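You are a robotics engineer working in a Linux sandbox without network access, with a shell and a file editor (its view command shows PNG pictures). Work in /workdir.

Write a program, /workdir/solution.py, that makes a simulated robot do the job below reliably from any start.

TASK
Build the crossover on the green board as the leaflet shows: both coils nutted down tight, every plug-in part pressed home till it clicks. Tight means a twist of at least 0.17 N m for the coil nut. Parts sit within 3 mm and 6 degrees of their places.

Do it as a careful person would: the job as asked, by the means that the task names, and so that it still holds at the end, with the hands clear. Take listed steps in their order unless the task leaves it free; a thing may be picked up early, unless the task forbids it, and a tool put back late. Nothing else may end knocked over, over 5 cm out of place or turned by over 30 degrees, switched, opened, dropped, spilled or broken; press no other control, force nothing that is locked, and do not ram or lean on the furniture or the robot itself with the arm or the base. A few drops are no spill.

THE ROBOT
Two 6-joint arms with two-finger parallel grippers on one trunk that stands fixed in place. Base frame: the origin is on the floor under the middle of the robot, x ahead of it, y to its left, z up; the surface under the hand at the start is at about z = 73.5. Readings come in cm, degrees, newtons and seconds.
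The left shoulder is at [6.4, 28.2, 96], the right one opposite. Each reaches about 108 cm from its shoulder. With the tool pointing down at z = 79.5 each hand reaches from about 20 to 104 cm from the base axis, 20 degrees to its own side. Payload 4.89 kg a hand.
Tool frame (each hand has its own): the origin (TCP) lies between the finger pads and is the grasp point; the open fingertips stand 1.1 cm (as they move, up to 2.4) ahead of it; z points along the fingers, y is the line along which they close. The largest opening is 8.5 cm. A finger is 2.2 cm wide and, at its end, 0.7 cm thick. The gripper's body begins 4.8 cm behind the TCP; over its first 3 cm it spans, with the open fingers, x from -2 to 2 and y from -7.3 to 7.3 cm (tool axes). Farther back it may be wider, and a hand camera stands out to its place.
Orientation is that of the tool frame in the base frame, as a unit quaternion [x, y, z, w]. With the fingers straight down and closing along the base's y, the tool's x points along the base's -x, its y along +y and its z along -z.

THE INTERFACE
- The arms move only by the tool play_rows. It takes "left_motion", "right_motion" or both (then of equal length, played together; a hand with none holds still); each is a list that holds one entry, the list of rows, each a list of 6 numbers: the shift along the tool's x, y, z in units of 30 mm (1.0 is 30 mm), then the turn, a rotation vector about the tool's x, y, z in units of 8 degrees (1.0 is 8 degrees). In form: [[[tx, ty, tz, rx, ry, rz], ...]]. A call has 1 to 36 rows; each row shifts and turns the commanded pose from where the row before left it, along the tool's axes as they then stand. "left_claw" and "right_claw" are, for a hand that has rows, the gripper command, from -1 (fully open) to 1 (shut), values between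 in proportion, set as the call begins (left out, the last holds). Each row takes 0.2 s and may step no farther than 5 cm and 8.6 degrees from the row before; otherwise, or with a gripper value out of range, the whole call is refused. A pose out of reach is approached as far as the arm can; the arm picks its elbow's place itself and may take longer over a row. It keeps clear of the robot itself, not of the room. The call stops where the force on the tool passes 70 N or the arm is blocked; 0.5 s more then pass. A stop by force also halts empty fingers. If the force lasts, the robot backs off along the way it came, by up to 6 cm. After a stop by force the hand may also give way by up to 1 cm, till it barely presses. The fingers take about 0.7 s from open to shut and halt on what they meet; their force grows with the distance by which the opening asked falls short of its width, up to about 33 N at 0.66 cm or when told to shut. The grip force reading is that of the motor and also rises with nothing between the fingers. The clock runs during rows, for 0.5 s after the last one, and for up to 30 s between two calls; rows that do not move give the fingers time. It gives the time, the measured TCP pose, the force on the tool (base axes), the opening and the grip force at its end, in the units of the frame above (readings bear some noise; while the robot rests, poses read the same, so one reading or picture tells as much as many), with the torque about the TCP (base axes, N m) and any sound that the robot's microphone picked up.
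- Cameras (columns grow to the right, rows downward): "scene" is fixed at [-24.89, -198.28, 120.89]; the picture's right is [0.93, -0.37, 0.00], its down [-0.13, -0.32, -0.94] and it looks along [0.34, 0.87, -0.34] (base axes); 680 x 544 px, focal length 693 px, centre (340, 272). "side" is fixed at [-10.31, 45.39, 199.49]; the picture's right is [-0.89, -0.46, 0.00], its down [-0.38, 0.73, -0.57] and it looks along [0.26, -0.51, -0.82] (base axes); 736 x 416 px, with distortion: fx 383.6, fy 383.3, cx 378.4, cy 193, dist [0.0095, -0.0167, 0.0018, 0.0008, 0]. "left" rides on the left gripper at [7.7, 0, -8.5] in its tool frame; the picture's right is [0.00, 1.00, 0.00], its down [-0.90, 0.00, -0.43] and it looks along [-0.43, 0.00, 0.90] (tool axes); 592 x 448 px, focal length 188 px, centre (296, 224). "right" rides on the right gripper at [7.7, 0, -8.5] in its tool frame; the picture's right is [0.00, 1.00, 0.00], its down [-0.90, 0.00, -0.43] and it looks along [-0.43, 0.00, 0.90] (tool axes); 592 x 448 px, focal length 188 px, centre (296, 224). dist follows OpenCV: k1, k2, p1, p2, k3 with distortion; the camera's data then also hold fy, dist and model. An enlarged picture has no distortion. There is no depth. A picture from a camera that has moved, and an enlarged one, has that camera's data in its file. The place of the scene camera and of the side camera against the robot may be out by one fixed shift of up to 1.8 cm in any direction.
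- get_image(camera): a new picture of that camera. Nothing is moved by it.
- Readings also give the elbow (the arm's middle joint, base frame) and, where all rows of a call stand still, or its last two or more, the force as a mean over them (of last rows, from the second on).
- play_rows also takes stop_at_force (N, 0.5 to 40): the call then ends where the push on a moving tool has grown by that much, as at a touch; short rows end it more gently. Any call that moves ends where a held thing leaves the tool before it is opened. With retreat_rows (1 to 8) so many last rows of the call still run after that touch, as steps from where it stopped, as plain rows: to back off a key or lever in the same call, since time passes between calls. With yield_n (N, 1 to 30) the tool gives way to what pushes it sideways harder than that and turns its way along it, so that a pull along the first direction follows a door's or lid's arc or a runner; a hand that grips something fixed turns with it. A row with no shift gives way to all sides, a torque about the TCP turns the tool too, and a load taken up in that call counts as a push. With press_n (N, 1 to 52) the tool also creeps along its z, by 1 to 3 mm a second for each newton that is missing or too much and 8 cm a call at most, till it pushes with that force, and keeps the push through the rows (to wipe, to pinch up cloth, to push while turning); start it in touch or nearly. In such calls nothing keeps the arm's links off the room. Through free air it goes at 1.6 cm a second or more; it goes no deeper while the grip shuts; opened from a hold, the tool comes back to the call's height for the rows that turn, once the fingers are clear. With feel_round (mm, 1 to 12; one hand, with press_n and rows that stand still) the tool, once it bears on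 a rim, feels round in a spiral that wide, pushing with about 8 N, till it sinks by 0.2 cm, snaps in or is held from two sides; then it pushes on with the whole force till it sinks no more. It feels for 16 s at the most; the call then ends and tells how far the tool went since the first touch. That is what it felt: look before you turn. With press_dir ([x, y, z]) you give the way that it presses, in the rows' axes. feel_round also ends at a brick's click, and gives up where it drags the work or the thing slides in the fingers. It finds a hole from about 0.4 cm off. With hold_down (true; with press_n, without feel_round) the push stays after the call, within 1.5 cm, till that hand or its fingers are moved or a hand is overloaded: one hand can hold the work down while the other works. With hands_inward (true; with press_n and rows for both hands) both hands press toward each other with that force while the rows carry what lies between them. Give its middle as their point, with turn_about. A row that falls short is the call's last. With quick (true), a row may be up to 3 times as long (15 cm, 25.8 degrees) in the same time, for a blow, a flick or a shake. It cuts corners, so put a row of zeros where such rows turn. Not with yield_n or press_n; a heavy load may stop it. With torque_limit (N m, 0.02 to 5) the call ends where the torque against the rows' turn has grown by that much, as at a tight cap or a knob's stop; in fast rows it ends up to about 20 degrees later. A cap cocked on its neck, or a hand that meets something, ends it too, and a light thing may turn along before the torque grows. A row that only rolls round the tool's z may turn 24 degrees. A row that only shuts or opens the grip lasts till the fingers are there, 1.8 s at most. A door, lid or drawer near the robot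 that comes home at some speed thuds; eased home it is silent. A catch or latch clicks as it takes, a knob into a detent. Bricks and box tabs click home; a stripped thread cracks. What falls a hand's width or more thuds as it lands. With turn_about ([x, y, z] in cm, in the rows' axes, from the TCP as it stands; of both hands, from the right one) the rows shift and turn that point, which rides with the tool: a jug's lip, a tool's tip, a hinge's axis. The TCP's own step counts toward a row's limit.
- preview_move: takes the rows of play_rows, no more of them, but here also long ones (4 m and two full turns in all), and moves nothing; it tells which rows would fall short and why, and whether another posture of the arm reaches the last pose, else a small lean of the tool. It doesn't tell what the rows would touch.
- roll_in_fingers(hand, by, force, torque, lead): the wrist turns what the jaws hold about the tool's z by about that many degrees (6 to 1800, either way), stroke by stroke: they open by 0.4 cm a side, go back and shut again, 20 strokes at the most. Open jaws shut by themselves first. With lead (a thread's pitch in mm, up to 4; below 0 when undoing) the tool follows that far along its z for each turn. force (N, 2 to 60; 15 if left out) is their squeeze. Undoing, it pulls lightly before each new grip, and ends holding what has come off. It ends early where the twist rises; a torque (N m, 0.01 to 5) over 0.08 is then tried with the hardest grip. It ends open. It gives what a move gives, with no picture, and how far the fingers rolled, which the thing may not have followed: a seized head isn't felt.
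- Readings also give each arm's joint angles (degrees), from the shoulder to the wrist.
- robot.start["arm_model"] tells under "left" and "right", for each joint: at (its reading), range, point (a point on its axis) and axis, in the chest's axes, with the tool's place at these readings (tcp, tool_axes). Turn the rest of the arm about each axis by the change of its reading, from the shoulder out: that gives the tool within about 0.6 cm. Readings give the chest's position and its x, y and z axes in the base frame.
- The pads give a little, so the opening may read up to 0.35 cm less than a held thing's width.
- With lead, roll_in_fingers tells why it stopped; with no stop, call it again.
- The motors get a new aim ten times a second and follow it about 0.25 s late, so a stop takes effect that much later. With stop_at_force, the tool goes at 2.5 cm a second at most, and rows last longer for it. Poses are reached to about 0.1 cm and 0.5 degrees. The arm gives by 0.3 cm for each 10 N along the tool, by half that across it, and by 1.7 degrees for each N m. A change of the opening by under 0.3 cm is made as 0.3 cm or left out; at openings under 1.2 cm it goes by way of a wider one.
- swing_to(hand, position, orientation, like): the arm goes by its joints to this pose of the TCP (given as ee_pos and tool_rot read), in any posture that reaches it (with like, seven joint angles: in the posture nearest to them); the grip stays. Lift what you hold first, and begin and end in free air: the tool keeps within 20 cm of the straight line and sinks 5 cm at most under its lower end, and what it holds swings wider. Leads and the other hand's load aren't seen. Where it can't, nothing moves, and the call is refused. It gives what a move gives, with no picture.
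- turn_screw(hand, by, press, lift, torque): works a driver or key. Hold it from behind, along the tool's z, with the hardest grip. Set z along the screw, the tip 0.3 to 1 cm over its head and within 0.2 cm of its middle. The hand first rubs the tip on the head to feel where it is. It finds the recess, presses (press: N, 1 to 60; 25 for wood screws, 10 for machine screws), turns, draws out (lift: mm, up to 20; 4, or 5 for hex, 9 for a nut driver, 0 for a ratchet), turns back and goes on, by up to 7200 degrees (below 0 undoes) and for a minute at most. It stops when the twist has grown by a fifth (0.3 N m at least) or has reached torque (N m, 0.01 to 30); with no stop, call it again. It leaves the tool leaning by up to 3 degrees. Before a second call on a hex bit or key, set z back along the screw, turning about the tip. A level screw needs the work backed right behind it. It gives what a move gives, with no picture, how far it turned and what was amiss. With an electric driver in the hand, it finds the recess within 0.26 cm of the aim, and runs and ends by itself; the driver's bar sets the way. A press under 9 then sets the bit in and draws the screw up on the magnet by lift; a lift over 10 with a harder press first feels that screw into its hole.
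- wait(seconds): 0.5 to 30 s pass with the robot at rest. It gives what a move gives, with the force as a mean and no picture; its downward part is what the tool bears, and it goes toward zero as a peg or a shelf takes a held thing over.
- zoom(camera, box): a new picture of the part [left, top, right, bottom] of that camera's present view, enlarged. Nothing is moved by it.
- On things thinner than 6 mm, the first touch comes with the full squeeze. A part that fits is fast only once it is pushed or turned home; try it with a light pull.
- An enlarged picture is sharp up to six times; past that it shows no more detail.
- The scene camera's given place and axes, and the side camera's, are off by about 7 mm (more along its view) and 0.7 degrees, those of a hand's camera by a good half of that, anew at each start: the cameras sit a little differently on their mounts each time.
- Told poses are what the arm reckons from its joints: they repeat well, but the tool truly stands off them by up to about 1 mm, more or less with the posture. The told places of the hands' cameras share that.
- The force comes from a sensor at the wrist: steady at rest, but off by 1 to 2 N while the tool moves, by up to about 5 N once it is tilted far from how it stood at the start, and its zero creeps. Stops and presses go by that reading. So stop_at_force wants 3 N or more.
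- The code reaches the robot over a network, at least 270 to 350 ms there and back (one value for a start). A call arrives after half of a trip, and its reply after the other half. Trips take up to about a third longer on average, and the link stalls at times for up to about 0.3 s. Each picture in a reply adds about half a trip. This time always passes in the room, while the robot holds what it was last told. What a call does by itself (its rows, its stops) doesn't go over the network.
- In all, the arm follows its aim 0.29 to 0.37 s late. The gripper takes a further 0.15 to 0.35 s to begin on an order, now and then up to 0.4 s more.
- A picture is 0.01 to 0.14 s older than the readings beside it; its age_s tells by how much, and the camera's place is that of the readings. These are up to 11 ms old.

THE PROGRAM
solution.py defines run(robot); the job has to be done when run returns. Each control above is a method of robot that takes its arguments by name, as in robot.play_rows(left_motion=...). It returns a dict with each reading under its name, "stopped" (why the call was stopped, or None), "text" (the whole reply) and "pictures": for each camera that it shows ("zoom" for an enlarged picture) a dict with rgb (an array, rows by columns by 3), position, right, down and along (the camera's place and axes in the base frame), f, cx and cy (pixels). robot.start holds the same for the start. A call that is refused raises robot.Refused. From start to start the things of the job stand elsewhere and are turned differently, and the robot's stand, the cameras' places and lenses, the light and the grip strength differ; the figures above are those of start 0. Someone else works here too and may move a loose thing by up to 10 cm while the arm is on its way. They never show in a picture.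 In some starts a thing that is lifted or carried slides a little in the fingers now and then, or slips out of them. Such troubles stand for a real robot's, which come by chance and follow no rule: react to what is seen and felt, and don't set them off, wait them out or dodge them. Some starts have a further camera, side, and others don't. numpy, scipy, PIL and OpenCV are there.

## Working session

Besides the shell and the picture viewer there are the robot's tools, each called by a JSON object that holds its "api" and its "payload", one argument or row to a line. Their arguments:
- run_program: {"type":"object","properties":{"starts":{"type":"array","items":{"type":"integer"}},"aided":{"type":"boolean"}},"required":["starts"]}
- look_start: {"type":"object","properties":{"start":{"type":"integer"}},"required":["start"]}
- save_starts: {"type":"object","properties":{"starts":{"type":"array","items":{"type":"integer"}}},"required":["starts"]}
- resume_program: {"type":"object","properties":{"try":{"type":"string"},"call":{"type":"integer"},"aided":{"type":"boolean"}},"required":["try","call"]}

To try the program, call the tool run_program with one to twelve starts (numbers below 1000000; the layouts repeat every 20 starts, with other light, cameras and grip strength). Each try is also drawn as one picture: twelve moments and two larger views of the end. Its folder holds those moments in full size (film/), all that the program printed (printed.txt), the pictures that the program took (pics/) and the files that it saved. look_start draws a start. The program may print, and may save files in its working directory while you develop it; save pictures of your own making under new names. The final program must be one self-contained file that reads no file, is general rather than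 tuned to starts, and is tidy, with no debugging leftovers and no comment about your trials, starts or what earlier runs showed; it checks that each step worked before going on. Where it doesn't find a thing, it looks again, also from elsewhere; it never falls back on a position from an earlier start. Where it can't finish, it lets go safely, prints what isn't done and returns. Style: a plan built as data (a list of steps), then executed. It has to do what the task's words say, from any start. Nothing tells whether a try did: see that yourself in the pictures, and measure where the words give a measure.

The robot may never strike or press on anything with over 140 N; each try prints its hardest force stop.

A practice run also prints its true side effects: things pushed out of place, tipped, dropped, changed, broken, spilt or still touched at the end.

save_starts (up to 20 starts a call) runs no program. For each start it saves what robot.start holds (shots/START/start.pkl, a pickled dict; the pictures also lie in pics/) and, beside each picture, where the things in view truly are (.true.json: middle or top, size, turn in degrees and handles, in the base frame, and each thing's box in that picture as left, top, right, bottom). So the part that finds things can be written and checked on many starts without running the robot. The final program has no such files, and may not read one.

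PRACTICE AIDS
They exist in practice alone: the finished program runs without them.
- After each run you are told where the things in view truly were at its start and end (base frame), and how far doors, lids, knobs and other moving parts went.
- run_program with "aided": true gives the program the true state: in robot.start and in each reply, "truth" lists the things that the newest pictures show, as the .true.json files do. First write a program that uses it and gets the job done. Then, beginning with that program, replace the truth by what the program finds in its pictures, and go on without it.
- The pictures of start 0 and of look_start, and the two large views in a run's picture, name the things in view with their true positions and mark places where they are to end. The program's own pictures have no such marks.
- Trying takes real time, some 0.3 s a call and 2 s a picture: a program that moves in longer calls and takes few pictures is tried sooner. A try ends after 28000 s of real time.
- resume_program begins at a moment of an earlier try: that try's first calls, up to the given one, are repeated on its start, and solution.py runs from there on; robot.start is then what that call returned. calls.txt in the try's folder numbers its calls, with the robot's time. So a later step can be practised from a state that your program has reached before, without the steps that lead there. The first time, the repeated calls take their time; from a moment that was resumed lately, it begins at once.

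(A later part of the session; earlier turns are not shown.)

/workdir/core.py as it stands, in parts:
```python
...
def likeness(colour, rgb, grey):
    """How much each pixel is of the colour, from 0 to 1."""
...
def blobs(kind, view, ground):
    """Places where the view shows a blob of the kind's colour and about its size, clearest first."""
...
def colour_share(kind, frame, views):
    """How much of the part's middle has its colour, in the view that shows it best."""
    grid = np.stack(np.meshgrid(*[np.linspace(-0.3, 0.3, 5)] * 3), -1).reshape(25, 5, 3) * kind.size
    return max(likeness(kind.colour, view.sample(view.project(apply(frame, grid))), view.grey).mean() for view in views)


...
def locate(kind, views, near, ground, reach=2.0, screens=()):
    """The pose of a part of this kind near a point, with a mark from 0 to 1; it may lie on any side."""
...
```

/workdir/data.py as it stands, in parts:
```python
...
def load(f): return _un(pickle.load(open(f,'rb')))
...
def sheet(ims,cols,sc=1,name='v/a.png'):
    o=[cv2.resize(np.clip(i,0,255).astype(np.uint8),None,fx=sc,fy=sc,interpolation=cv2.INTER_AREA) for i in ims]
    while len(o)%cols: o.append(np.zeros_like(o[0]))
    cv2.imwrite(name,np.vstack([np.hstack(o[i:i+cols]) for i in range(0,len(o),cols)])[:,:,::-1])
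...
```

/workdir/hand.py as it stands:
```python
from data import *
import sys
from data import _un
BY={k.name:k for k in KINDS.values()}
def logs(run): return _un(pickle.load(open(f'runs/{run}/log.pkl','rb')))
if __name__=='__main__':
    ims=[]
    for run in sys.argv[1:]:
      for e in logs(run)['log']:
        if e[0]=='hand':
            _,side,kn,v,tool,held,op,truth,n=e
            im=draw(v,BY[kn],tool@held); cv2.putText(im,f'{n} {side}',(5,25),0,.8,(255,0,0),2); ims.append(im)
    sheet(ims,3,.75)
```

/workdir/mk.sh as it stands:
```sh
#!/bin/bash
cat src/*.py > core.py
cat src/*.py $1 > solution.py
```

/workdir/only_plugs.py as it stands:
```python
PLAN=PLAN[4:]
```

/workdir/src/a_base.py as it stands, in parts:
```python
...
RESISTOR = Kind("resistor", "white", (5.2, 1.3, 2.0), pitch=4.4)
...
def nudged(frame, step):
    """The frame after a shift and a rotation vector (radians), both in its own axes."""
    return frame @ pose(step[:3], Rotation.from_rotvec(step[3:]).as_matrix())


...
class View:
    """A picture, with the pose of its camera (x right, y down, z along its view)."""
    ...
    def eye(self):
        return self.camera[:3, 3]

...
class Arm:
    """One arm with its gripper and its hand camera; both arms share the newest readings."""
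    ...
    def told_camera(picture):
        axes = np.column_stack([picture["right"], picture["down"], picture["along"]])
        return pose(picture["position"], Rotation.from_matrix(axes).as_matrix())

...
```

{"api": "run_program", "payload": {
  "starts": [2],
  "aided": true
}}

```text
start 2: the program ran to its end; ended at 709 s after 332 calls; force stops 0; side effects: none; picture: runs/010_start2/film.png
truly, at the start (base frame, cm): large copper coil middle [58.7, 40.7, 74.9], turned 57.0 degrees; small copper coil middle [59.4, 28.1, 74.5], turned -35.0 degrees; large capacitor middle [37.7, -14.9, 74.7], turned -69.0 degrees; medium capacitor middle [36.4, -5.4, 74.4], turned 138.0 degrees; small capacitor middle [34.6, -22.5, 74.2], turned 110.0 degrees; power resistor middle [50.2, -15.0, 74.2], turned -8.0 degrees; power resistor middle [39.7, -35.5, 74.1], turned -126.0 degrees; link plug middle [62.2, -3.2, 74.1], turned 170.0 degrees; link plug middle [56.0, -39.1, 74.1], turned 2.0 degrees; coil nut middle [41.3, 21.3, 74.1], turned -1.0 degrees; coil nut middle [59.1, 19.6, 74.1], turned 79.0 degrees; leaflet middle [77.6, -21.5, 86.8], turned -96.0 degrees; diffuser chart middle [81.1, 23.0, 86.8], turned 90.0 degrees; oak diffuser block middle [99.5, -31.5, 80.0], turned 85.0 degrees; walnut diffuser block middle [99.5, -23.5, 80.5], turned 92.0 degrees
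truly, at the end (base frame, cm): large copper coil middle [58.7, 40.7, 74.9], turned 57.0 degrees; small copper coil middle [59.4, 28.1, 74.5], turned -35.0 degrees; large capacitor middle [56.7, 4.2, 76.2], turned 90.0 degrees; medium capacitor middle [56.7, -1.8, 76.0], turned 90.0 degrees; small capacitor middle [48.5, -7.8, 75.8], turned 90.0 degrees; power resistor middle [51.9, 5.4, 75.6], turned 90.0 degrees; power resistor middle [51.9, -1.4, 75.6], turned 90.0 degrees; link plug middle [47.9, 12.0, 75.8], turned 90.0 degrees; link plug middle [47.5, 2.0, 75.8], turned 90.0 degrees; coil nut middle [41.3, 21.3, 74.1], turned -1.0 degrees; coil nut middle [59.1, 19.6, 74.1], turned 79.0 degrees; bass port middle [45.0, 56.0, 75.7], turned -90.0 degrees; control knob middle [52.5, 53.5, 74.3], turned -90.0 degrees; full range driver middle [53.0, 61.5, 75.1], turned -90.0 degrees; small tweeter middle [45.0, 64.0, 74.7], turned -90.0 degrees; control knob middle [58.5, 53.5, 74.3], turned -90.0 degrees
w 1.27 ['stopped in row 12 (left hand): the force on the tool changed by as muc']
   #297 play_rows left {'press_n': 24} [47.88, 11.95, 78.77] F [-5.9, 3.1, 24.0] w 1.27 ['heard: snap']
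#299 STEP J2 t=633.7 cpu=45 real=864
  #299 pick right link plug [ 56.01 -39.58  74.13] w 2.4 open 3.6 yaw/lean -88.0 [ 1. -0.  0.]
  #309 hand_over
  #314 in hand right views 2 rim 0.80 at [-1.35  0.02  2.07] before err [-0.02  0.02 -0.01] yaw 0 tilt 45/45 | fit err [-0.04  0.1  -0.04] yaw -0 tilt 44/45
  #324 in hand left views 1 rim 0.82 at [-0.05  0.    2.51] before err [-0.04  0.03  0.03] yaw -0 tilt 0/0 | fit err [-0.04  0.   -0.08] yaw -0 tilt 2/0
  #325 bring target [47.44  2.03 78.68]
   #326 play_rows left {'stop_at_force': 5} [47.45, 1.99, 78.87] F [0.4, -0.9, 1.7] w 1.27 ['stopped in row 12 (left hand): the force on the tool changed by as muc']
   #327 play_rows left {'press_n': 24} [47.47, 2.04, 78.77] F [-6.0, 3.6, 25.7] w 1.27 ['heard: snap']
calls 332 pics 77 real 958 09:35:27 09:51:25
............................................................................................................................................................................................................................................................................................................................................................................................................................................................................................................................................................................................................................................................................................................................................................................................................................................................................................................................................................................................................................................................................................................................................................................................................................................................................................................................................................................................................................................................................................................................................................
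```

{"api": "run_program", "payload": {
  "starts": [3],
  "aided": true
}}

```text
start 3: the program ran to its end; ended at 957 s after 459 calls; force stops 0; side effects: none; picture: runs/011_start3/film.png
truly, at the start (base frame, cm): large copper coil middle [50.2, 19.4, 74.9], turned -73.0 degrees; small copper coil middle [52.6, 36.8, 74.5], turned 82.0 degrees; large capacitor middle [45.2, -8.8, 74.7], turned 31.0 degrees; medium capacitor middle [60.3, -16.1, 75.5], turned -164.0 degrees; small capacitor middle [45.9, -33.8, 74.2], turned -36.0 degrees; power resistor middle [45.6, -18.4, 74.1], turned 75.0 degrees; power resistor middle [72.3, -33.4, 74.1], turned -115.0 degrees; link plug middle [73.2, -9.2, 74.1], turned -5.0 degrees; link plug middle [51.1, -19.0, 74.1], turned 7.0 degrees; coil nut middle [69.8, 32.6, 74.1], turned -82.0 degrees; coil nut middle [51.4, 10.3, 74.1], turned -85.0 degrees; diffuser chart middle [91.1, 23.0, 86.8], turned 90.0 degrees
truly, at the end (base frame, cm): large copper coil middle [50.2, 19.4, 74.9], turned -73.0 degrees; small copper coil middle [52.6, 36.8, 74.5], turned 82.0 degrees; large capacitor middle [66.7, 4.2, 76.2], turned 90.0 degrees; medium capacitor middle [66.7, -1.8, 76.0], turned 90.0 degrees; small capacitor middle [58.5, -7.8, 75.8], turned 90.0 degrees; power resistor middle [61.9, -1.4, 75.6], turned 90.0 degrees; power resistor middle [61.9, 5.4, 75.6], turned 90.0 degrees; link plug middle [57.9, 12.0, 75.8], turned 90.0 degrees; link plug middle [57.5, 2.0, 75.8], turned 90.0 degrees; coil nut middle [69.8, 32.6, 74.1], turned -82.0 degrees; coil nut middle [51.4, 10.3, 74.1], turned -85.0 degrees; bass port middle [55.0, 56.0, 75.7], turned -90.0 degrees; small tweeter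 middle [55.0, 64.0, 74.7], turned -90.0 degrees; control knob middle [62.5, 53.5, 74.3], turned -90.0 degrees; full range driver middle [63.0, 61.5, 75.1], turned -90.0 degrees; control knob middle [68.5, 53.5, 74.3], turned -90.0 degrees
 [1.0, 0.8, 1.1] w 3.4 ['stopped in row 7 (right hand): the force on the tool changed by as muc']
  #415 search ['link plug']
  #424 locate link plug [ 46.56 -18.01  74.13] mark 0.88 err [-0.05 -0.01  0.06] yaw 1 tilt 93/90
  #424 pick right link plug [ 46.56 -18.01  74.13] w 2.4 open 3.6 yaw/lean -89.0 [ 3. -0.  0.]
  #432 hand_over
  #437 in hand right views 2 rim 0.88 at [-1.34 -0.    1.99] before err [-0.01  0.01 -0.01] yaw -0 tilt 45/42 | fit err [-0.01  0.04 -0.05] yaw -0 tilt 41/42
  #448 in hand left views 1 rim 0.81 at [0.   0.03 2.5 ] before err [ 0.05  0.02 -0.06] yaw -0 tilt 0/0 | fit err [ 0.08  0.01 -0.09] yaw -0 tilt 2/0
  #452 bring target [57.5   1.98 78.75]
   #453 play_rows left {'stop_at_force': 5} [57.47, 1.99, 79.29] F [1.4, -2.2, 0.2] w 1.29 ['stopped in row 8 (left hand): the force on the tool changed by as much']
   #454 play_rows left {'press_n': 24} [57.5, 1.97, 78.78] F [-4.9, 0.9, 24.8] w 1.29 ['heard: snap']
calls 459 pics 119 real 1192 09:53:54 10:13:46
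............................................................................................................................................................................................................................................................................................................................................................................................................................................................................................................................................................................................................................................................................................................................................................................................................................................................................................................................................................................................................................................................................................................................................................................................................................................................................................................................................................................................................................................................................................................................................................
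```

```bash
cd /workdir
cat > show.sh <<'E'
#!/bin/bash
grep -v '^\.\.\.' runs/$1/printed.txt | sed "s/play_rows //; s/{'stop_at_force': \([0-9]*\)}/g\1/; s/\['stopped in row \([0-9]*\) .*force on the tool changed.*/touch/; s/capacitor/cap/g; s/  */ /g" | cut -c1-${2:-200}
E
chmod +x show.sh; ./show.sh 010_start2
```

```text
 cal [14, 14, 14, 13, 10, 12, 13, 14] [-0.43 -0.35 0.29] [-0.12 0.08 0.07] [52.44 2.03 75.08] 0.01 0.65
 cal [14, 14, 14, 13, 12, 12, 13, 14] [-0.11 0.25 -0.16] [-0.17 -0.3 0.11] [52.51 2.03 75.06] 0.03 0.56
 #40 search ['link plug', 'link plug', 'large cap', 'medium cap', 'small cap', 'resistor', 'resistor']
 #48 locate resistor [ 39.35 -35.18 74.09] mark 0.82 err [ 0.06 0.03 -0.01] yaw 1 tilt 90/90
 #54 locate link plug [ 56.01 -39.58 74.13] mark 0.93 err [-0.01 0.02 0.04] yaw 0 tilt 91/90
 #60 locate small cap [ 35.09 -22.33 74.19] mark 0.88 err [ 0.02 0.01 -0.01] yaw -0 tilt 90/90
 #68 locate medium cap [36.72 -4.98 74.34] mark 0.94 err [-0.02 0.05 -0.06] yaw -0 tilt 90/90
 #74 locate large cap [ 37.21 -15.08 74.63] mark 0.92 err [-0.02 0. -0.06] yaw -0 tilt 91/90
 #80 locate link plug [62.33 -2.71 74.09] mark 0.95 err [ 0.05 -0.01 -0.01] yaw 0 tilt 90/90
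 #86 locate resistor [ 50.15 -15.49 74.25] mark 0.92 err [ 0.02 -0. -0.01] yaw -0 tilt 83/83
#86 STEP R1 t=170.4 cpu=40 real=241
 #86 pick right resistor [ 50.15 -15.49 74.25] w 5.2 open 6.4 yaw/lean 82.0 [-7. 0. 0.]
 #94 hand_over
 #98 in hand right views 2 rim 0.85 at [-0.15 -0.01 1.96] before err [-0.03 -0.05 -0.05] yaw 0 tilt 45/45 | fit err [-0.04 0.01 -0.17] yaw 0 tilt 41/45
 #109 in hand left views 1 rim 0.87 at [ 0.07 -0. 2.03] before err [-0.06 -0.01 -0.02] yaw -0 tilt 0/1 | fit err [-0.06 0.01 -0.03] yaw 0 tilt 0/1
 #110 bring target [51.84 5.36 78.1 ]
 #111 left g5 [51.85, 5.35, 78.51] F [1.7, -1.4, -0.7] w 1.32 touch
 #112 left {'press_n': 24} [51.88, 5.34, 78.09] F [-5.0, 0.4, 23.9] w 1.27 ['heard: snap']
#115 STEP R2 t=238.9 cpu=41 real=339
 #115 pick right resistor [ 39.35 -35.18 74.09] w 5.2 open 5.7 yaw/lean -35.0 [ 0. 0. -0.]
 #125 hand_over
 #129 in hand right views 2 rim 0.90 at [-0.05 -0.04 1.71] before err [-0.02 0.05 -0.08] yaw 0 tilt 45/45 | fit err [-0.06 0.04 -0.04] yaw 0 tilt 46/45
 #139 in hand left views 1 rim 0.82 at [ 0.08 -0.01 2.09] before err [-0.07 0.07 0.01] yaw -0 tilt 0/0 | fit err [-0.09 0.1 -0.04] yaw 0 tilt 0/0
 #140 bring target [51.84 -1.43 78.12]
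 #141 left g5 [51.86, -1.44, 78.31] F [0.0, -0.1, 1.7] w 1.27 touch
 #142 left {'press_n': 24} [51.87, -1.44, 78.18] F [-4.1, 4.0, 24.4] w 1.27 ['heard: snap']
#144 STEP C3 t=302.9 cpu=41 real=427
 #144 pick right small cap [ 35.09 -22.33 74.19] w 3.0 open 4.2 yaw/lean 20.0 [ 0. 0. -0.]
 #154 hand_over
 #159 in hand right views 2 rim 0.83 at [-1.12 0.01 1.79] before err [ 0.05 0.07 -0.01] yaw -0 tilt 45/45 | fit err [ 0.04 -0.01 -0.06] yaw -0 tilt 45/45
 #169 in hand left views 1 rim 0.86 at [ 0.09 -0.01 2.62] before err [-0.03 -0.03 -0.07] yaw 0 tilt 0/0 | fit err [-0.04 -0.04 -0.09] yaw 0 tilt 1/0
 #173 bring target [48.44 -7.86 78.83]
 #174 left g5 [48.45, -7.83, 78.94] F [0.6, -0.2, 0.7] w 1.48 touch
 #175 left {'press_n': 24} [48.47, -7.85, 78.83] F [-5.0, 5.4, 23.6] w 1.48 ['heard: snap']
#178 STEP C2 t=373.6 cpu=41 real=520
 #178 pick right medium cap [36.72 -4.98 74.34] w 3.6 open 4.8 yaw/lean 48.0 [ 0. -0. 0.]
 #188 hand_over
 #193 in hand right views 2 rim 0.81 at [-0.97 0.03 1.62] before err [ 0.01 0.1 -0.01] yaw 0 tilt 45/45 | fit err [-0.02 0.03 -0.03] yaw 0 tilt 45/45
 #203 in hand left views 1 rim 0.85 at [ 0.04 -0.02 2.24] before err [-0.07 0.01 0.02] yaw 0 tilt 0/0 | fit err [-0.09 -0.01 -0.02] yaw 0 tilt 1/0
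 #204 bring target [56.64 -1.83 78.63]
 #205 left g5 [56.68, -1.83, 78.74] F [-0.4, -1.1, 1.8] w 1.8 touch
 #206 left {'press_n': 24} [56.66, -1.84, 78.62] F [-6.0, 3.7, 23.9] w 1.8 ['heard: snap']
#208 STEP C1 t=440.8 cpu=42 real=601
 #208 pick right large cap [ 37.21 -15.08 74.63] w 4.6 open 5.8 yaw/lean 21.0 [ 1. -1. 0.]
 #218 hand_over
 #223 in hand right views 2 rim 0.86 at [1.29 0.03 1.13] before err [-0.03 0.05 -0.02] yaw -0 tilt 45/45 | fit err [-0.01 0.06 -0.01] yaw 0 tilt 43/45
 #233 in hand left views 1 rim 0.87 at [-0.02 0. 2.59] before err [-0.09 0.02 -0.05] yaw -0 tilt 0/1 | fit err [-0.09 0.02 -0.09] yaw 0 tilt 0/1
 #234 bring target [56.64 4.24 79.23]
 #235 left g5 [56.66, 4.19, 79.39] F [-0.5, -1.1, 1.4] w 2.4 touch
 #236 left {'press_n': 24} [56.66, 4.22, 79.23] F [-6.6, 2.9, 23.9] w 2.4 ['heard: snap']
#238 STEP J1 t=509.2 cpu=42 real=692
 #238 pick right link plug [62.33 -2.71 74.09] w 3.4 open 4.6 yaw/lean -10.0 [ 0. -0. 0.]
 #246 pick FAILED: the right fingers stand at 2.4 cm, not at 3.4 cm
 #246 plug_in FAILED: the right fingers stand at 2.4 cm, not at 3.4 cm
J1: the right fingers stand at 2.4 cm, not at 3.4 cm
#248 STEP J1 t=530.8 cpu=42 real=718
 #248 hand_over
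 #253 in hand right views 2 rim 0.48 at [-0.04 0.37 2.47] before err [-0.13 0.39 0.14] yaw -1 tilt 45/39 | fit err [-0.08 0.21 0.31] yaw -2 tilt 45/39
 #253 hand_over FAILED: too little of the link plug stands out of the right fingers
 #253 plug_in FAILED: too little of the link plug stands out of the right fingers
J1: too little of the link plug stands out of the right fingers
 #256 put_down right
 #260 right g4 [36.4, -12.3, 76.8] F [-0.6, -0.3, 0.8] w 2.44 touch
#262 STEP J1 t=559.2 cpu=42 real=763
 #262 search ['link plug']
 #271 locate link plug [ 36.49 -12.34 74.09] mark 0.94 err [-0. 0.06 -0.01] yaw 0 tilt 90/90
 #271 pick right link plug [ 36.49 -12.34 74.09] w 2.4 open 3.6 yaw/lean -90.0 [ 0. -0. 0.]
 #279 hand_over
 #284 in hand right views 2 rim 0.92 at [ 1.32 -0.02 1.96] before err [ 0.08 0.04 -0.03] yaw -1 tilt 45/45 | fit err [ 0.06 0.03 -0. ] yaw -1 tilt 45/45
 #294 in hand left views 1 rim 0.84 at [ 0.03 -0.01 2.55] before err [-0.08 -0.06 0.03] yaw 0 tilt 0/0 | fit err [-0.09 -0.05 -0.03] yaw 0 tilt 1/0
 #295 bring target [47.84 12.01 78.77]
 #296 left g5 [47.86, 11.97, 78.9] F [-0.2, 0.0, 0.7] w 1.27 touch
 #297 left {'press_n': 24} [47.88, 11.95, 78.77] F [-5.9, 3.1, 24.0] w 1.27 ['heard: snap']
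#299 STEP J2 t=633.7 cpu=45 real=864
 #299 pick right link plug [ 56.01 -39.58 74.13] w 2.4 open 3.6 yaw/lean -88.0 [ 1. -0. 0.]
 #309 hand_over
 #314 in hand right views 2 rim 0.80 at [-1.35 0.02 2.07] before err [-0.02 0.02 -0.01] yaw 0 tilt 45/45 | fit err [-0.04 0.1 -0.04] yaw -0 tilt 44/45
 #324 in hand left views 1 rim 0.82 at [-0.05 0. 2.51] before err [-0.04 0.03 0.03] yaw -0 tilt 0/0 | fit err [-0.04 0. -0.08] yaw -0 tilt 2/0
 #325 bring target [47.44 2.03 78.68]
 #326 left g5 [47.45, 1.99, 78.87] F [0.4, -0.9, 1.7] w 1.27 touch
 #327 left {'press_n': 24} [47.47, 2.04, 78.77] F [-6.0, 3.6, 25.7] w 1.27 ['heard: snap']
calls 332 pics 77 real 958 09:35:27 09:51:25
```

```bash
cd /workdir && ./show.sh 011_start3 | grep -v 'in hand\|bring\|hand_over'
```

```text
 cal [14, 14, 14, 13, 11, 12, 13, 14] [ 0.26 -0.36 0. ] [-0.03 -0.08 0.4 ] [62.5 2. 75.09] 0.03 0.56
 cal [14, 14, 14, 13, 11, 12, 12, 14] [-0.05 0.01 1.88] [-0.02 0.36 -0.22] [62.5 1.98 75.05] 0.05 0.73
 #40 search ['link plug', 'link plug', 'large cap', 'medium cap', 'small cap', 'resistor', 'resistor']
 #48 locate link plug [ 51.2 -19.5 74.1] mark 0.91 err [ 0.04 -0.01 -0.01] yaw -0 tilt 89/90
 #56 locate link plug [73.17 -9.68 74.08] mark 0.93 err [ 0.01 0.02 -0.01] yaw 1 tilt 91/90
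 #62 locate large cap [45.48 -9.2 74.65] mark 0.84 err [ 0.03 0.03 -0.05] yaw -1 tilt 90/90
 #68 locate medium cap [ 60.34 -16.29 75.02] mark 0.94 err [ 0. -0.05 -0. ] yaw -0 tilt 162/162
 #79 locate resistor [79.79 57.69 75.06] mark 0.46 err [34.14 76.08 1.46] yaw 16 tilt 174/90
 #88 locate small cap [ 45.67 -34.19 74.2 ] mark 0.88 err [0.06 0.02 0. ] yaw 1 tilt 90/90
 #94 locate resistor [ 77.69 -39.21 73.88] mark 0.32 err [ 4.91 -5.78 -0.34] yaw 21 tilt 76/90
 #105 locate resistor [79.34 -7.97 74.85] mark 0.35 err [ 6.77 25.44 0.32] yaw 21 tilt 32/90
#109 STEP R1 t=232.0 cpu=62 real=287
 #109 search ['resistor']
 #118 locate resistor [ 71.81 -33.22 74.12] mark 0.74 err [-0.03 -0.03 0.02] yaw 0 tilt 91/90
 #118 pick right resistor [ 71.81 -33.22 74.12] w 5.2 open 6.4 yaw/lean -25.0 [-1. -1. 0.]
 #144 left g5 [61.91, 5.3, 78.24] F [0.2, -0.8, 1.1] w 1.29 touch
 #145 left {'press_n': 24} [61.92, 5.26, 78.12] F [-6.9, 4.2, 24.9] w 1.29 ['heard: snap']
#148 STEP R2 t=311.0 cpu=69 real=370
 #148 search ['resistor']
 #158 locate resistor [ 78.74 -19.45 74.09] mark 0.40 err [ 17.34 -24.87 -1.42] yaw 2 tilt 100/0
 #171 locate resistor [79.99 57.52 74.5 ] mark 0.45 err [18.05 52.15 -0.6 ] yaw -1 tilt 175/0
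 #180 locate resistor [ 77.67 -39.15 73.98] mark 0.32 err [ 31.59 -20.72 -0.24] yaw 13 tilt 76/90
 #188 locate resistor [ 46.08 -18.56 74.12] mark 0.87 err [ 0. -0.03 0.02] yaw 0 tilt 90/90
 #188 pick right resistor [ 46.08 -18.56 74.12] w 5.2 open 6.4 yaw/lean -15.0 [ 0. -0. 0.]
 #219 left {'press_n': 24} [61.91, -1.45, 78.44] F [-6.1, 4.0, 24.7] w 1.29 ['heard: snap']
#222 STEP C3 t=465.6 cpu=93 real=558
 #222 pick right small cap [ 45.67 -34.19 74.2 ] w 3.0 open 4.2 yaw/lean 55.0 [-0. -1. 0.]
 #250 left g5 [58.55, -7.78, 78.6] F [-0.2, -1.5, 0.7] w 1.48 touch
 #251 left {'press_n': 24} [58.53, -7.82, 78.49] F [-5.9, 4.5, 24.1] w 1.48 ['heard: snap']
#254 STEP C2 t=534.8 cpu=93 real=640
 #254 pick right medium cap [ 60.34 -16.29 75.02] w 3.6 open 4.8 yaw/lean -74.0 [-17. -5. 0.]
 #264 put_down right
 #269 search ['medium cap']
 #278 locate medium cap [ 46.95 -28.07 74.35] mark 0.94 err [ 0.05 0.02 -0.05] yaw -0 tilt 90/90
 #278 pick right medium cap [ 46.95 -28.07 74.35] w 3.6 open 4.8 yaw/lean -0.0 [-0. 0. 0.]
 #307 left {'press_n': 24} [66.7, -1.86, 79.0] F [-6.0, 3.6, 23.5] w 1.81 ['heard: snap']
#310 STEP C1 t=651.0 cpu=97 real=784
 #310 pick right large cap [45.48 -9.2 74.65] w 4.6 open 5.8 yaw/lean -60.0 [-1. 0. 0.]
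 #341 left g5 [66.68, 4.21, 79.33] F [0.3, -0.6, 0.8] w 2.41 touch
 #342 left {'press_n': 24} [66.72, 4.19, 79.21] F [-6.2, 3.4, 24.1] w 2.41 ['heard: snap']
#345 STEP J1 t=724.9 cpu=98 real=875
 #345 pick right link plug [73.17 -9.68 74.08] w 3.4 open 4.6 yaw/lean -4.0 [ 1. -0. 0.]
 #356 put_down right
 #359 right g4 [46.4, -9.51, 76.26] F [0.9, 0.6, 1.6] w 3.4 touch
 #361 search ['link plug']
 #370 locate link plug [46.5 -9.98 74.1 ] mark 0.93 err [-0.01 0.02 0.01] yaw 1 tilt 91/90
 #370 pick right link plug [46.5 -9.98 74.1 ] w 2.4 open 3.6 yaw/lean -89.0 [ 1. -0. 0.]
 #397 left g5 [57.93, 12.01, 78.86] F [0.1, -0.5, 1.7] w 1.29 touch
 #398 left {'press_n': 24} [57.91, 11.99, 78.72] F [-5.6, 2.8, 25.1] w 1.29 ['heard: snap']
#400 STEP J2 t=838.6 cpu=100 real=1023
 #400 pick right link plug [ 51.2 -19.5 74.1] w 3.4 open 4.6 yaw/lean 7.0 [-1. 0. 0.]
 #410 put_down right
 #413 right g4 [46.28, -17.53, 76.24] F [1.0, 0.8, 1.1] w 3.4 touch
 #415 search ['link plug']
 #424 locate link plug [ 46.56 -18.01 74.13] mark 0.88 err [-0.05 -0.01 0.06] yaw 1 tilt 93/90
 #424 pick right link plug [ 46.56 -18.01 74.13] w 2.4 open 3.6 yaw/lean -89.0 [ 3. -0. 0.]
 #453 left g5 [57.47, 1.99, 79.29] F [1.4, -2.2, 0.2] w 1.29 touch
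 #454 left {'press_n': 24} [57.5, 1.97, 78.78] F [-4.9, 0.9, 24.8] w 1.29 ['heard: snap']
calls 459 pics 119 real 1192 09:53:54 10:13:46
```

```bash
cd /workdir && ./show.sh 011_start3 | grep 'in hand'; ls runs/011_start3/pics | grep png | tr '\n' ' ' | cut -c1-900; cat runs/011_start3/pics/004_zoom.json; cat > pics.py <<'E'
from data import *
import json
def view(run,name,side=None):
    j=json.load(open(f'runs/{run}/pics/{name}.json')); j['rgb']=cv2.imread(f'runs/{run}/pics/{name}.png')[...,::-1]
    return View(j,Arm.told_camera(j))
def allviews(run):
    return [(os.path.basename(f)[:-4],view(run,os.path.basename(f)[:-4])) for f in sorted(glob.glob(f'runs/{run}/pics/*_zoom.png'))]
def surveys(run): return [(n,v) for n,v in allviews(run) if v.eye[2]>107 and v.focal>250]
E
python3 -c "
from pics import *
S=surveys('011_start3'); print([(n,v.eye.round()) for n,v in S])
ims=[v.rgb for n,v in S[:2]]; ims+=[np.repeat(likeness('white',v.rgb,v.grey)[...,None]*255,3,2) for n,v in S[:2]]; print([v.grey for n,v in S]); sheet(ims,2)"
```

```text
 #132 in hand right views 2 rim 0.93 at [0.7 0.01 1.72] before err [ 0.03 0.02 -0.03] yaw 0 tilt 45/44 | fit err [ 0.04 0.01 -0.08] yaw -0 tilt 44/44
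 #142 in hand left views 1 rim 0.82 at [0.17 0.01 1.98] before err [ 0.03 -0.05 -0.02] yaw -0 tilt 0/0 | fit err [0.05 0.02 0.02] yaw -0 tilt 0/0
 #201 in hand right views 2 rim 0.89 at [-0.74 0.01 1.82] before err [ 0.05 -0.08 0.06] yaw 0 tilt 45/49 | fit err [ 0.04 0.05 -0.03] yaw 0 tilt 48/49
 #212 in hand left views 1 rim 0.84 at [0.14 0.03 2.26] before err [ 0.02 -0.01 0.32] yaw -0 tilt 0/0 | fit err [0.05 0.12 0.07] yaw -0 tilt 1/0
 #214 in hand left views 2 rim 0.88 at [0.06 0.01 2.36] before err [0.03 0.02 0.34] yaw -0 tilt 0/0 | fit err [ 0.04 0.06 -0.01] yaw -0 tilt 0/0
 #237 in hand right views 2 rim 0.96 at [ 1.3 -0.02 2.09] before err [-0.01 -0.11 0.1 ] yaw 0 tilt 45/49 | fit err [-0.02 -0.03 -0.07] yaw 0 tilt 49/49
 #247 in hand left views 1 rim 0.82 at [0.01 0.03 2.23] before err [ 0.04 -0.07 0.02] yaw 0 tilt 0/0 | fit err [ 0.06 -0.06 0.01] yaw 0 tilt 1/0
 #291 in hand right views 2 rim 0.95 at [1.05 0.03 1.57] before err [-0.04 0.05 -0.09] yaw -0 tilt 45/45 | fit err [-0.01 0.04 -0.07] yaw -0 tilt 45/45
 #301 in hand left views 1 rim 0.81 at [0.1 0. 2.49] before err [ 0.03 -0.04 0.18] yaw 0 tilt 0/1 | fit err [ 0.03 0.06 -0.01] yaw 0 tilt 2/1
 #303 in hand left views 2 rim 0.87 at [0.09 0.01 2.55] before err [ 0.03 -0.05 0.2 ] yaw 0 tilt 0/1 | fit err [ 0.03 0.02 -0.05] yaw 0 tilt 1/1
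 #326 in hand right views 2 rim 0.87 at [-1.34 -0.01 1.2 ] before err [-0.05 -0. -0.09] yaw 0 tilt 45/46 | fit err [-0.03 -0.03 -0.06] yaw 0 tilt 45/46
 #336 in hand left views 1 rim 0.85 at [-0.02 0.05 2.54] before err [ 0.02 -0.02 -0. ] yaw 0 tilt 0/0 | fit err [ 0.07 -0.03 -0.06] yaw 0 tilt 0/0
 #383 in hand right views 2 rim 0.86 at [-1.36 -0. 1.94] before err [-0.01 -0.06 -0.08] yaw 0 tilt 45/44 | fit err [-0.01 -0.01 -0.04] yaw 0 tilt 44/44
 #393 in hand left views 1 rim 0.81 at [-0.04 0.02 2.49] before err [0.03 0. 0.07] yaw 0 tilt 0/0 | fit err [ 0.05 -0.04 0. ] yaw 0 tilt 0/0
 #437 in hand right views 2 rim 0.88 at [-1.34 -0. 1.99] before err [-0.01 0.01 -0.01] yaw -0 tilt 45/42 | fit err [-0.01 0.04 -0.05] yaw -0 tilt 41/42
 #448 in hand left views 1 rim 0.81 at [0. 0.03 2.5 ] before err [ 0.05 0.02 -0.06] yaw -0 tilt 0/0 | fit err [ 0.08 0.01 -0.09] yaw -0 tilt 2/0
000_left.png 000_right.png 000_scene.png 000_side.png 003_zoom.png 006_zoom.png 009_zoom.png 011_zoom.png 014_zoom.png 016_zoom.png 019_zoom.png 021_zoom.png 024_zoom.png 028_zoom.png 031_zoom.png 033_zoom.png 036_zoom.png 038_zoom.png 041_zoom.png 043_zoom.png 046_zoom.png 048_zoom.png 051_zoom.png 053_zoom.png 056_zoom.png 058_zoom.png 060_zoom.png 063_zoom.png 066_zoom.png 068_zoom.png 070_zoom.png 073_zoom.png 075_zoom.png 077_zoom.png 080_zoom.png 082_zoom.png 084_zoom.png 088_zoom.png 090_zoom.png 093_zoom.png 095_zoom.png 097_zoom.png 101_zoom.png 103_zoom.png 106_zoom.png 108_zoom.png 110_zoom.png 112_zoom.png 115_zoom.png 117_zoom.png 121_zoom.png 123_zoom.png 125_zoom.png 128_zoom.png 130_zoom.png 132_zoom.png 136_zoom.png 138_zoom.png 140_zoom.png 143_zoom.png 146_zoom.png 158_zoom.png 159_zoom.png 170_zoom.png 181_zoom.png 184_zoom.png 186_zoom.png 188_zoom.png 190_zoom.png 1
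[('048_zoom', array([ 56.,  -8., 115.])), ('051_zoom', array([ 57., -34., 115.])), ('053_zoom', array([ 57., -34., 115.])), ('063_zoom', array([ 57.,  -8., 115.])), ('088_zoom', array([ 57.,  18., 115.])), ('090_zoom', array([ 57.,  42., 115.])), ('101_zoom', array([ 51., -40., 109.])), ('117_zoom', array([ 51., -18., 109.])), ('121_zoom', array([ 51.,   6., 109.])), ('130_zoom', array([ 51.,  30., 109.])), ('132_zoom', array([ 51.,  52., 109.])), ('136_zoom', array([ 57., -34., 115.])), ('181_zoom', array([ 57., -34., 115.])), ('190_zoom', array([ 57.,  -8., 115.])), ('194_zoom', array([ 57.,  18., 115.])), ('196_zoom', array([ 57.,  42., 115.])), ('206_zoom', array([ 51., -40., 109.])), ('214_zoom', array([ 51., -18., 109.])), ('312_zoom', array([ 45., -28., 109.])), ('409_zoom', array([ 45., -10., 109.])), ('466_zoom', array([ 45., -18., 109.]))]
[array([171., 179., 170.], dtype=float32), array([180., 187., 178.], dtype=float32), array([197., 204., 193.], dtype=float32), array([165., 173., 164.], dtype=float32), array([151., 157., 147.], dtype=float32), array([160., 165., 155.], dtype=float32), array([203., 212., 202.], dtype=float32), array([192., 201., 192.], dtype=float32), array([152., 159., 148.], dtype=float32), array([155., 160., 152.], dtype=float32), array([170., 175., 166.], dtype=float32), array([177., 184., 174.], dtype=float32), array([188., 195., 185.], dtype=float32), array([171., 179., 170.], dtype=float32), array([151., 156., 146.], dtype=float32), array([178., 183., 173.], dtype=float32), array([186., 195., 186.], dtype=float32), array([196., 205., 196.], dtype=float32), array([185., 193., 184.], dtype=float32), array([190., 199., 189.], dtype=float32), array([190., 199., 190.], dtype=float32)]cat: runs/011_start3/pics/004_zoom.json: No such file or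 directory
```

View /workdir/v/a.png

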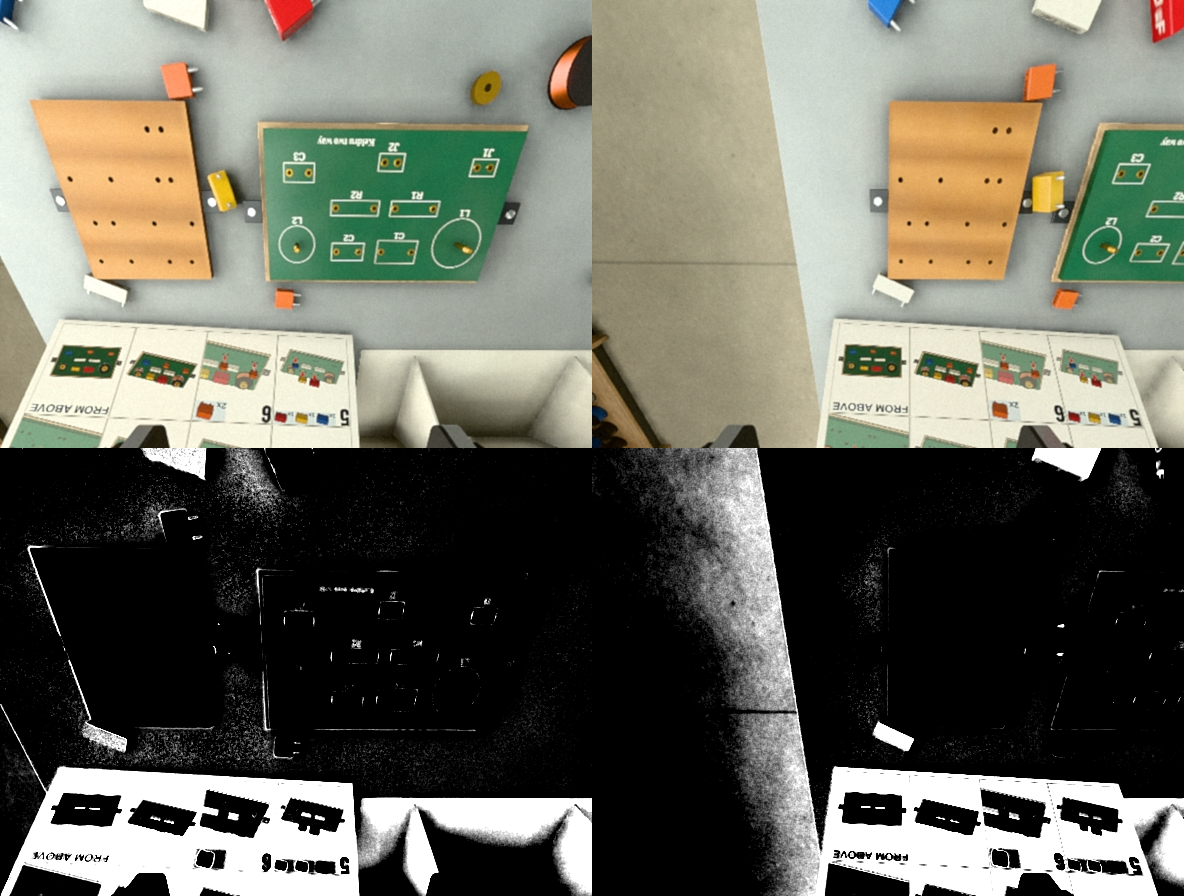

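```bash
cd /workdir && cat > t7.py <<'E'
from pics import *
from hand import logs
np.set_printoptions(precision=1,suppress=True,linewidth=170)
st=list(logs('011_start3')['states'].values())[0]; B=st['board']
def ground(p):
    x,y,_=p-B[:3,3]; return 73.5 if -25<x<18 and -52<y<58 else None
for n in ('053_zoom','063_zoom','101_zoom','117_zoom','136_zoom'):
    v=view('011_start3',n); v.camera[:3,3]-=st['ts'][1]; v.camera=nudged(v.camera,st['me'][1])
    print(n)
    for p in blobs(RESISTOR,v,ground)[:12]:
        F,m=locate(RESISTOR,[v],p,73.5,1.0); print('   ',p[:2],round(m,2),F[:3,3],round(colour_share(RESISTOR,F,[v]),2))
E
python3 t7.py
```

```text
053_zoom
    [80.3 -1.6] 0.34 [81.4 -1.2 74.1] 1.0
    [ 79.5 -12.2] 0.21 [ 79.7 -11.3  74.5] 0.99
    [80.1 -9.6] 0.35 [79.8 -9.6 75.2] 1.0
    [ 48.7 -47.2] 0.3 [ 49.5 -46.3  74.5] 1.0
    [ 78.7 -20.6] 0.38 [ 78.4 -19.1  75. ] 0.96
    [ 59.5 -47.2] 0.27 [ 58.9 -46.6  74.8] 0.98
    [ 77.1 -47. ] 0.3 [ 76.2 -46.3  74.5] 0.98
    [ 64.5 -47. ] 0.35 [ 65.5 -46.1  75.2] 0.9
    [ 74.1 -47. ] 0.31 [ 73.9 -46.3  74.5] 0.94
    [ 77.9 -31. ] 0.59 [ 79.  -31.4  76.9] 0.5
    [ 77.1 -39.6] 0.27 [ 76.9 -39.2  75. ] 0.71
063_zoom
    [ 78.2 -40.2] 0.27 [ 79.2 -39.   74.8] 1.0
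    [80.2 -2. ] 0.41 [80.5 -0.9 76.8] 0.98
    [ 71.8 -33.4] 0.49 [ 71.5 -32.6  75.1] 0.92
    [ 79.2 -16. ] 0.42 [ 79.3 -16.8  74.7] 1.0
    [ 79.2 -23. ] 0.31 [ 79.5 -22.1  76.7] 1.0
    [ 47.  -17.6] 0.3 [ 46.2 -18.6  74.1] 1.0
    [ 47.6 -12.2] 0.19 [ 48.3 -10.8  76.8] 0.3
101_zoom
    [80.5 -1.6] 0.29 [81.7 -1.1 74.8] 1.0
    [ 79.5 -13.6] 0.45 [ 80.  -12.9  75.3] 1.0
    [ 78.1 -39.6] 0.35 [ 78.5 -40.4  76.8] 1.0
    [ 79.1 -21.4] 0.3 [ 79.9 -21.7  76.2] 1.0
    [ 52.9 -47. ] 0.3 [ 53.5 -46.4  74.6] 0.94
    [ 46.3 -47. ] 0.21 [ 47.  -46.4  74.5] 0.88
    [ 57.7 -47. ] 0.37 [ 57.  -46.3  75.2] 0.93
    [ 79.5 -47.2] 0.31 [ 79.1 -46.4  74.6] 0.92
    [ 65.3 -47. ] 0.34 [ 65.8 -46.3  75.3] 0.81
    [ 72.7 -47.2] 0.31 [ 73.4 -46.4  75.2] 0.78
    [ 45.9 -20.8] 0.22 [ 45.9 -20.   74.8] 0.31
117_zoom
    [80.4 -2. ] 0.36 [81.3 -2.9 75.1] 1.0
    [ 79.4 -15.6] 0.31 [ 79.4 -16.7  75.1] 1.0
    [ 77.8 -40. ] 0.27 [ 78.9 -40.9  76.3] 0.96
    [ 46.4 -17.2] 0.27 [ 46.3 -18.2  75.2] 0.28
136_zoom
    [80.3 -1.6] 0.35 [81.4 -1.1 74.1] 1.0
    [ 78.3 -39.8] 0.46 [ 78.8 -40.6  76. ] 1.0
    [ 79.3 -13.4] 0.34 [ 80.1 -12.5  74.8] 1.0
    [ 71.5 -33.6] 0.65 [ 72.1 -33.3  73.9] 1.0
    [ 79.5 -22.2] 0.24 [ 80.  -21.2  75.3] 1.0
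    [ 46.7 -17.6] 0.55 [ 46.1 -18.6  74.1] 1.0
    [ 49.9 -47. ] 0.3 [ 50.5 -46.1  75.2] 0.87
    [ 53.5 -47. ] 0.3 [ 54.2 -46.1  75.2] 0.9
    [ 76.9 -47. ] 0.3 [ 75.9 -46.3  74.5] 0.84
    [ 64.1 -46.8] 0.31 [ 63.1 -46.1  75.2] 0.79
```

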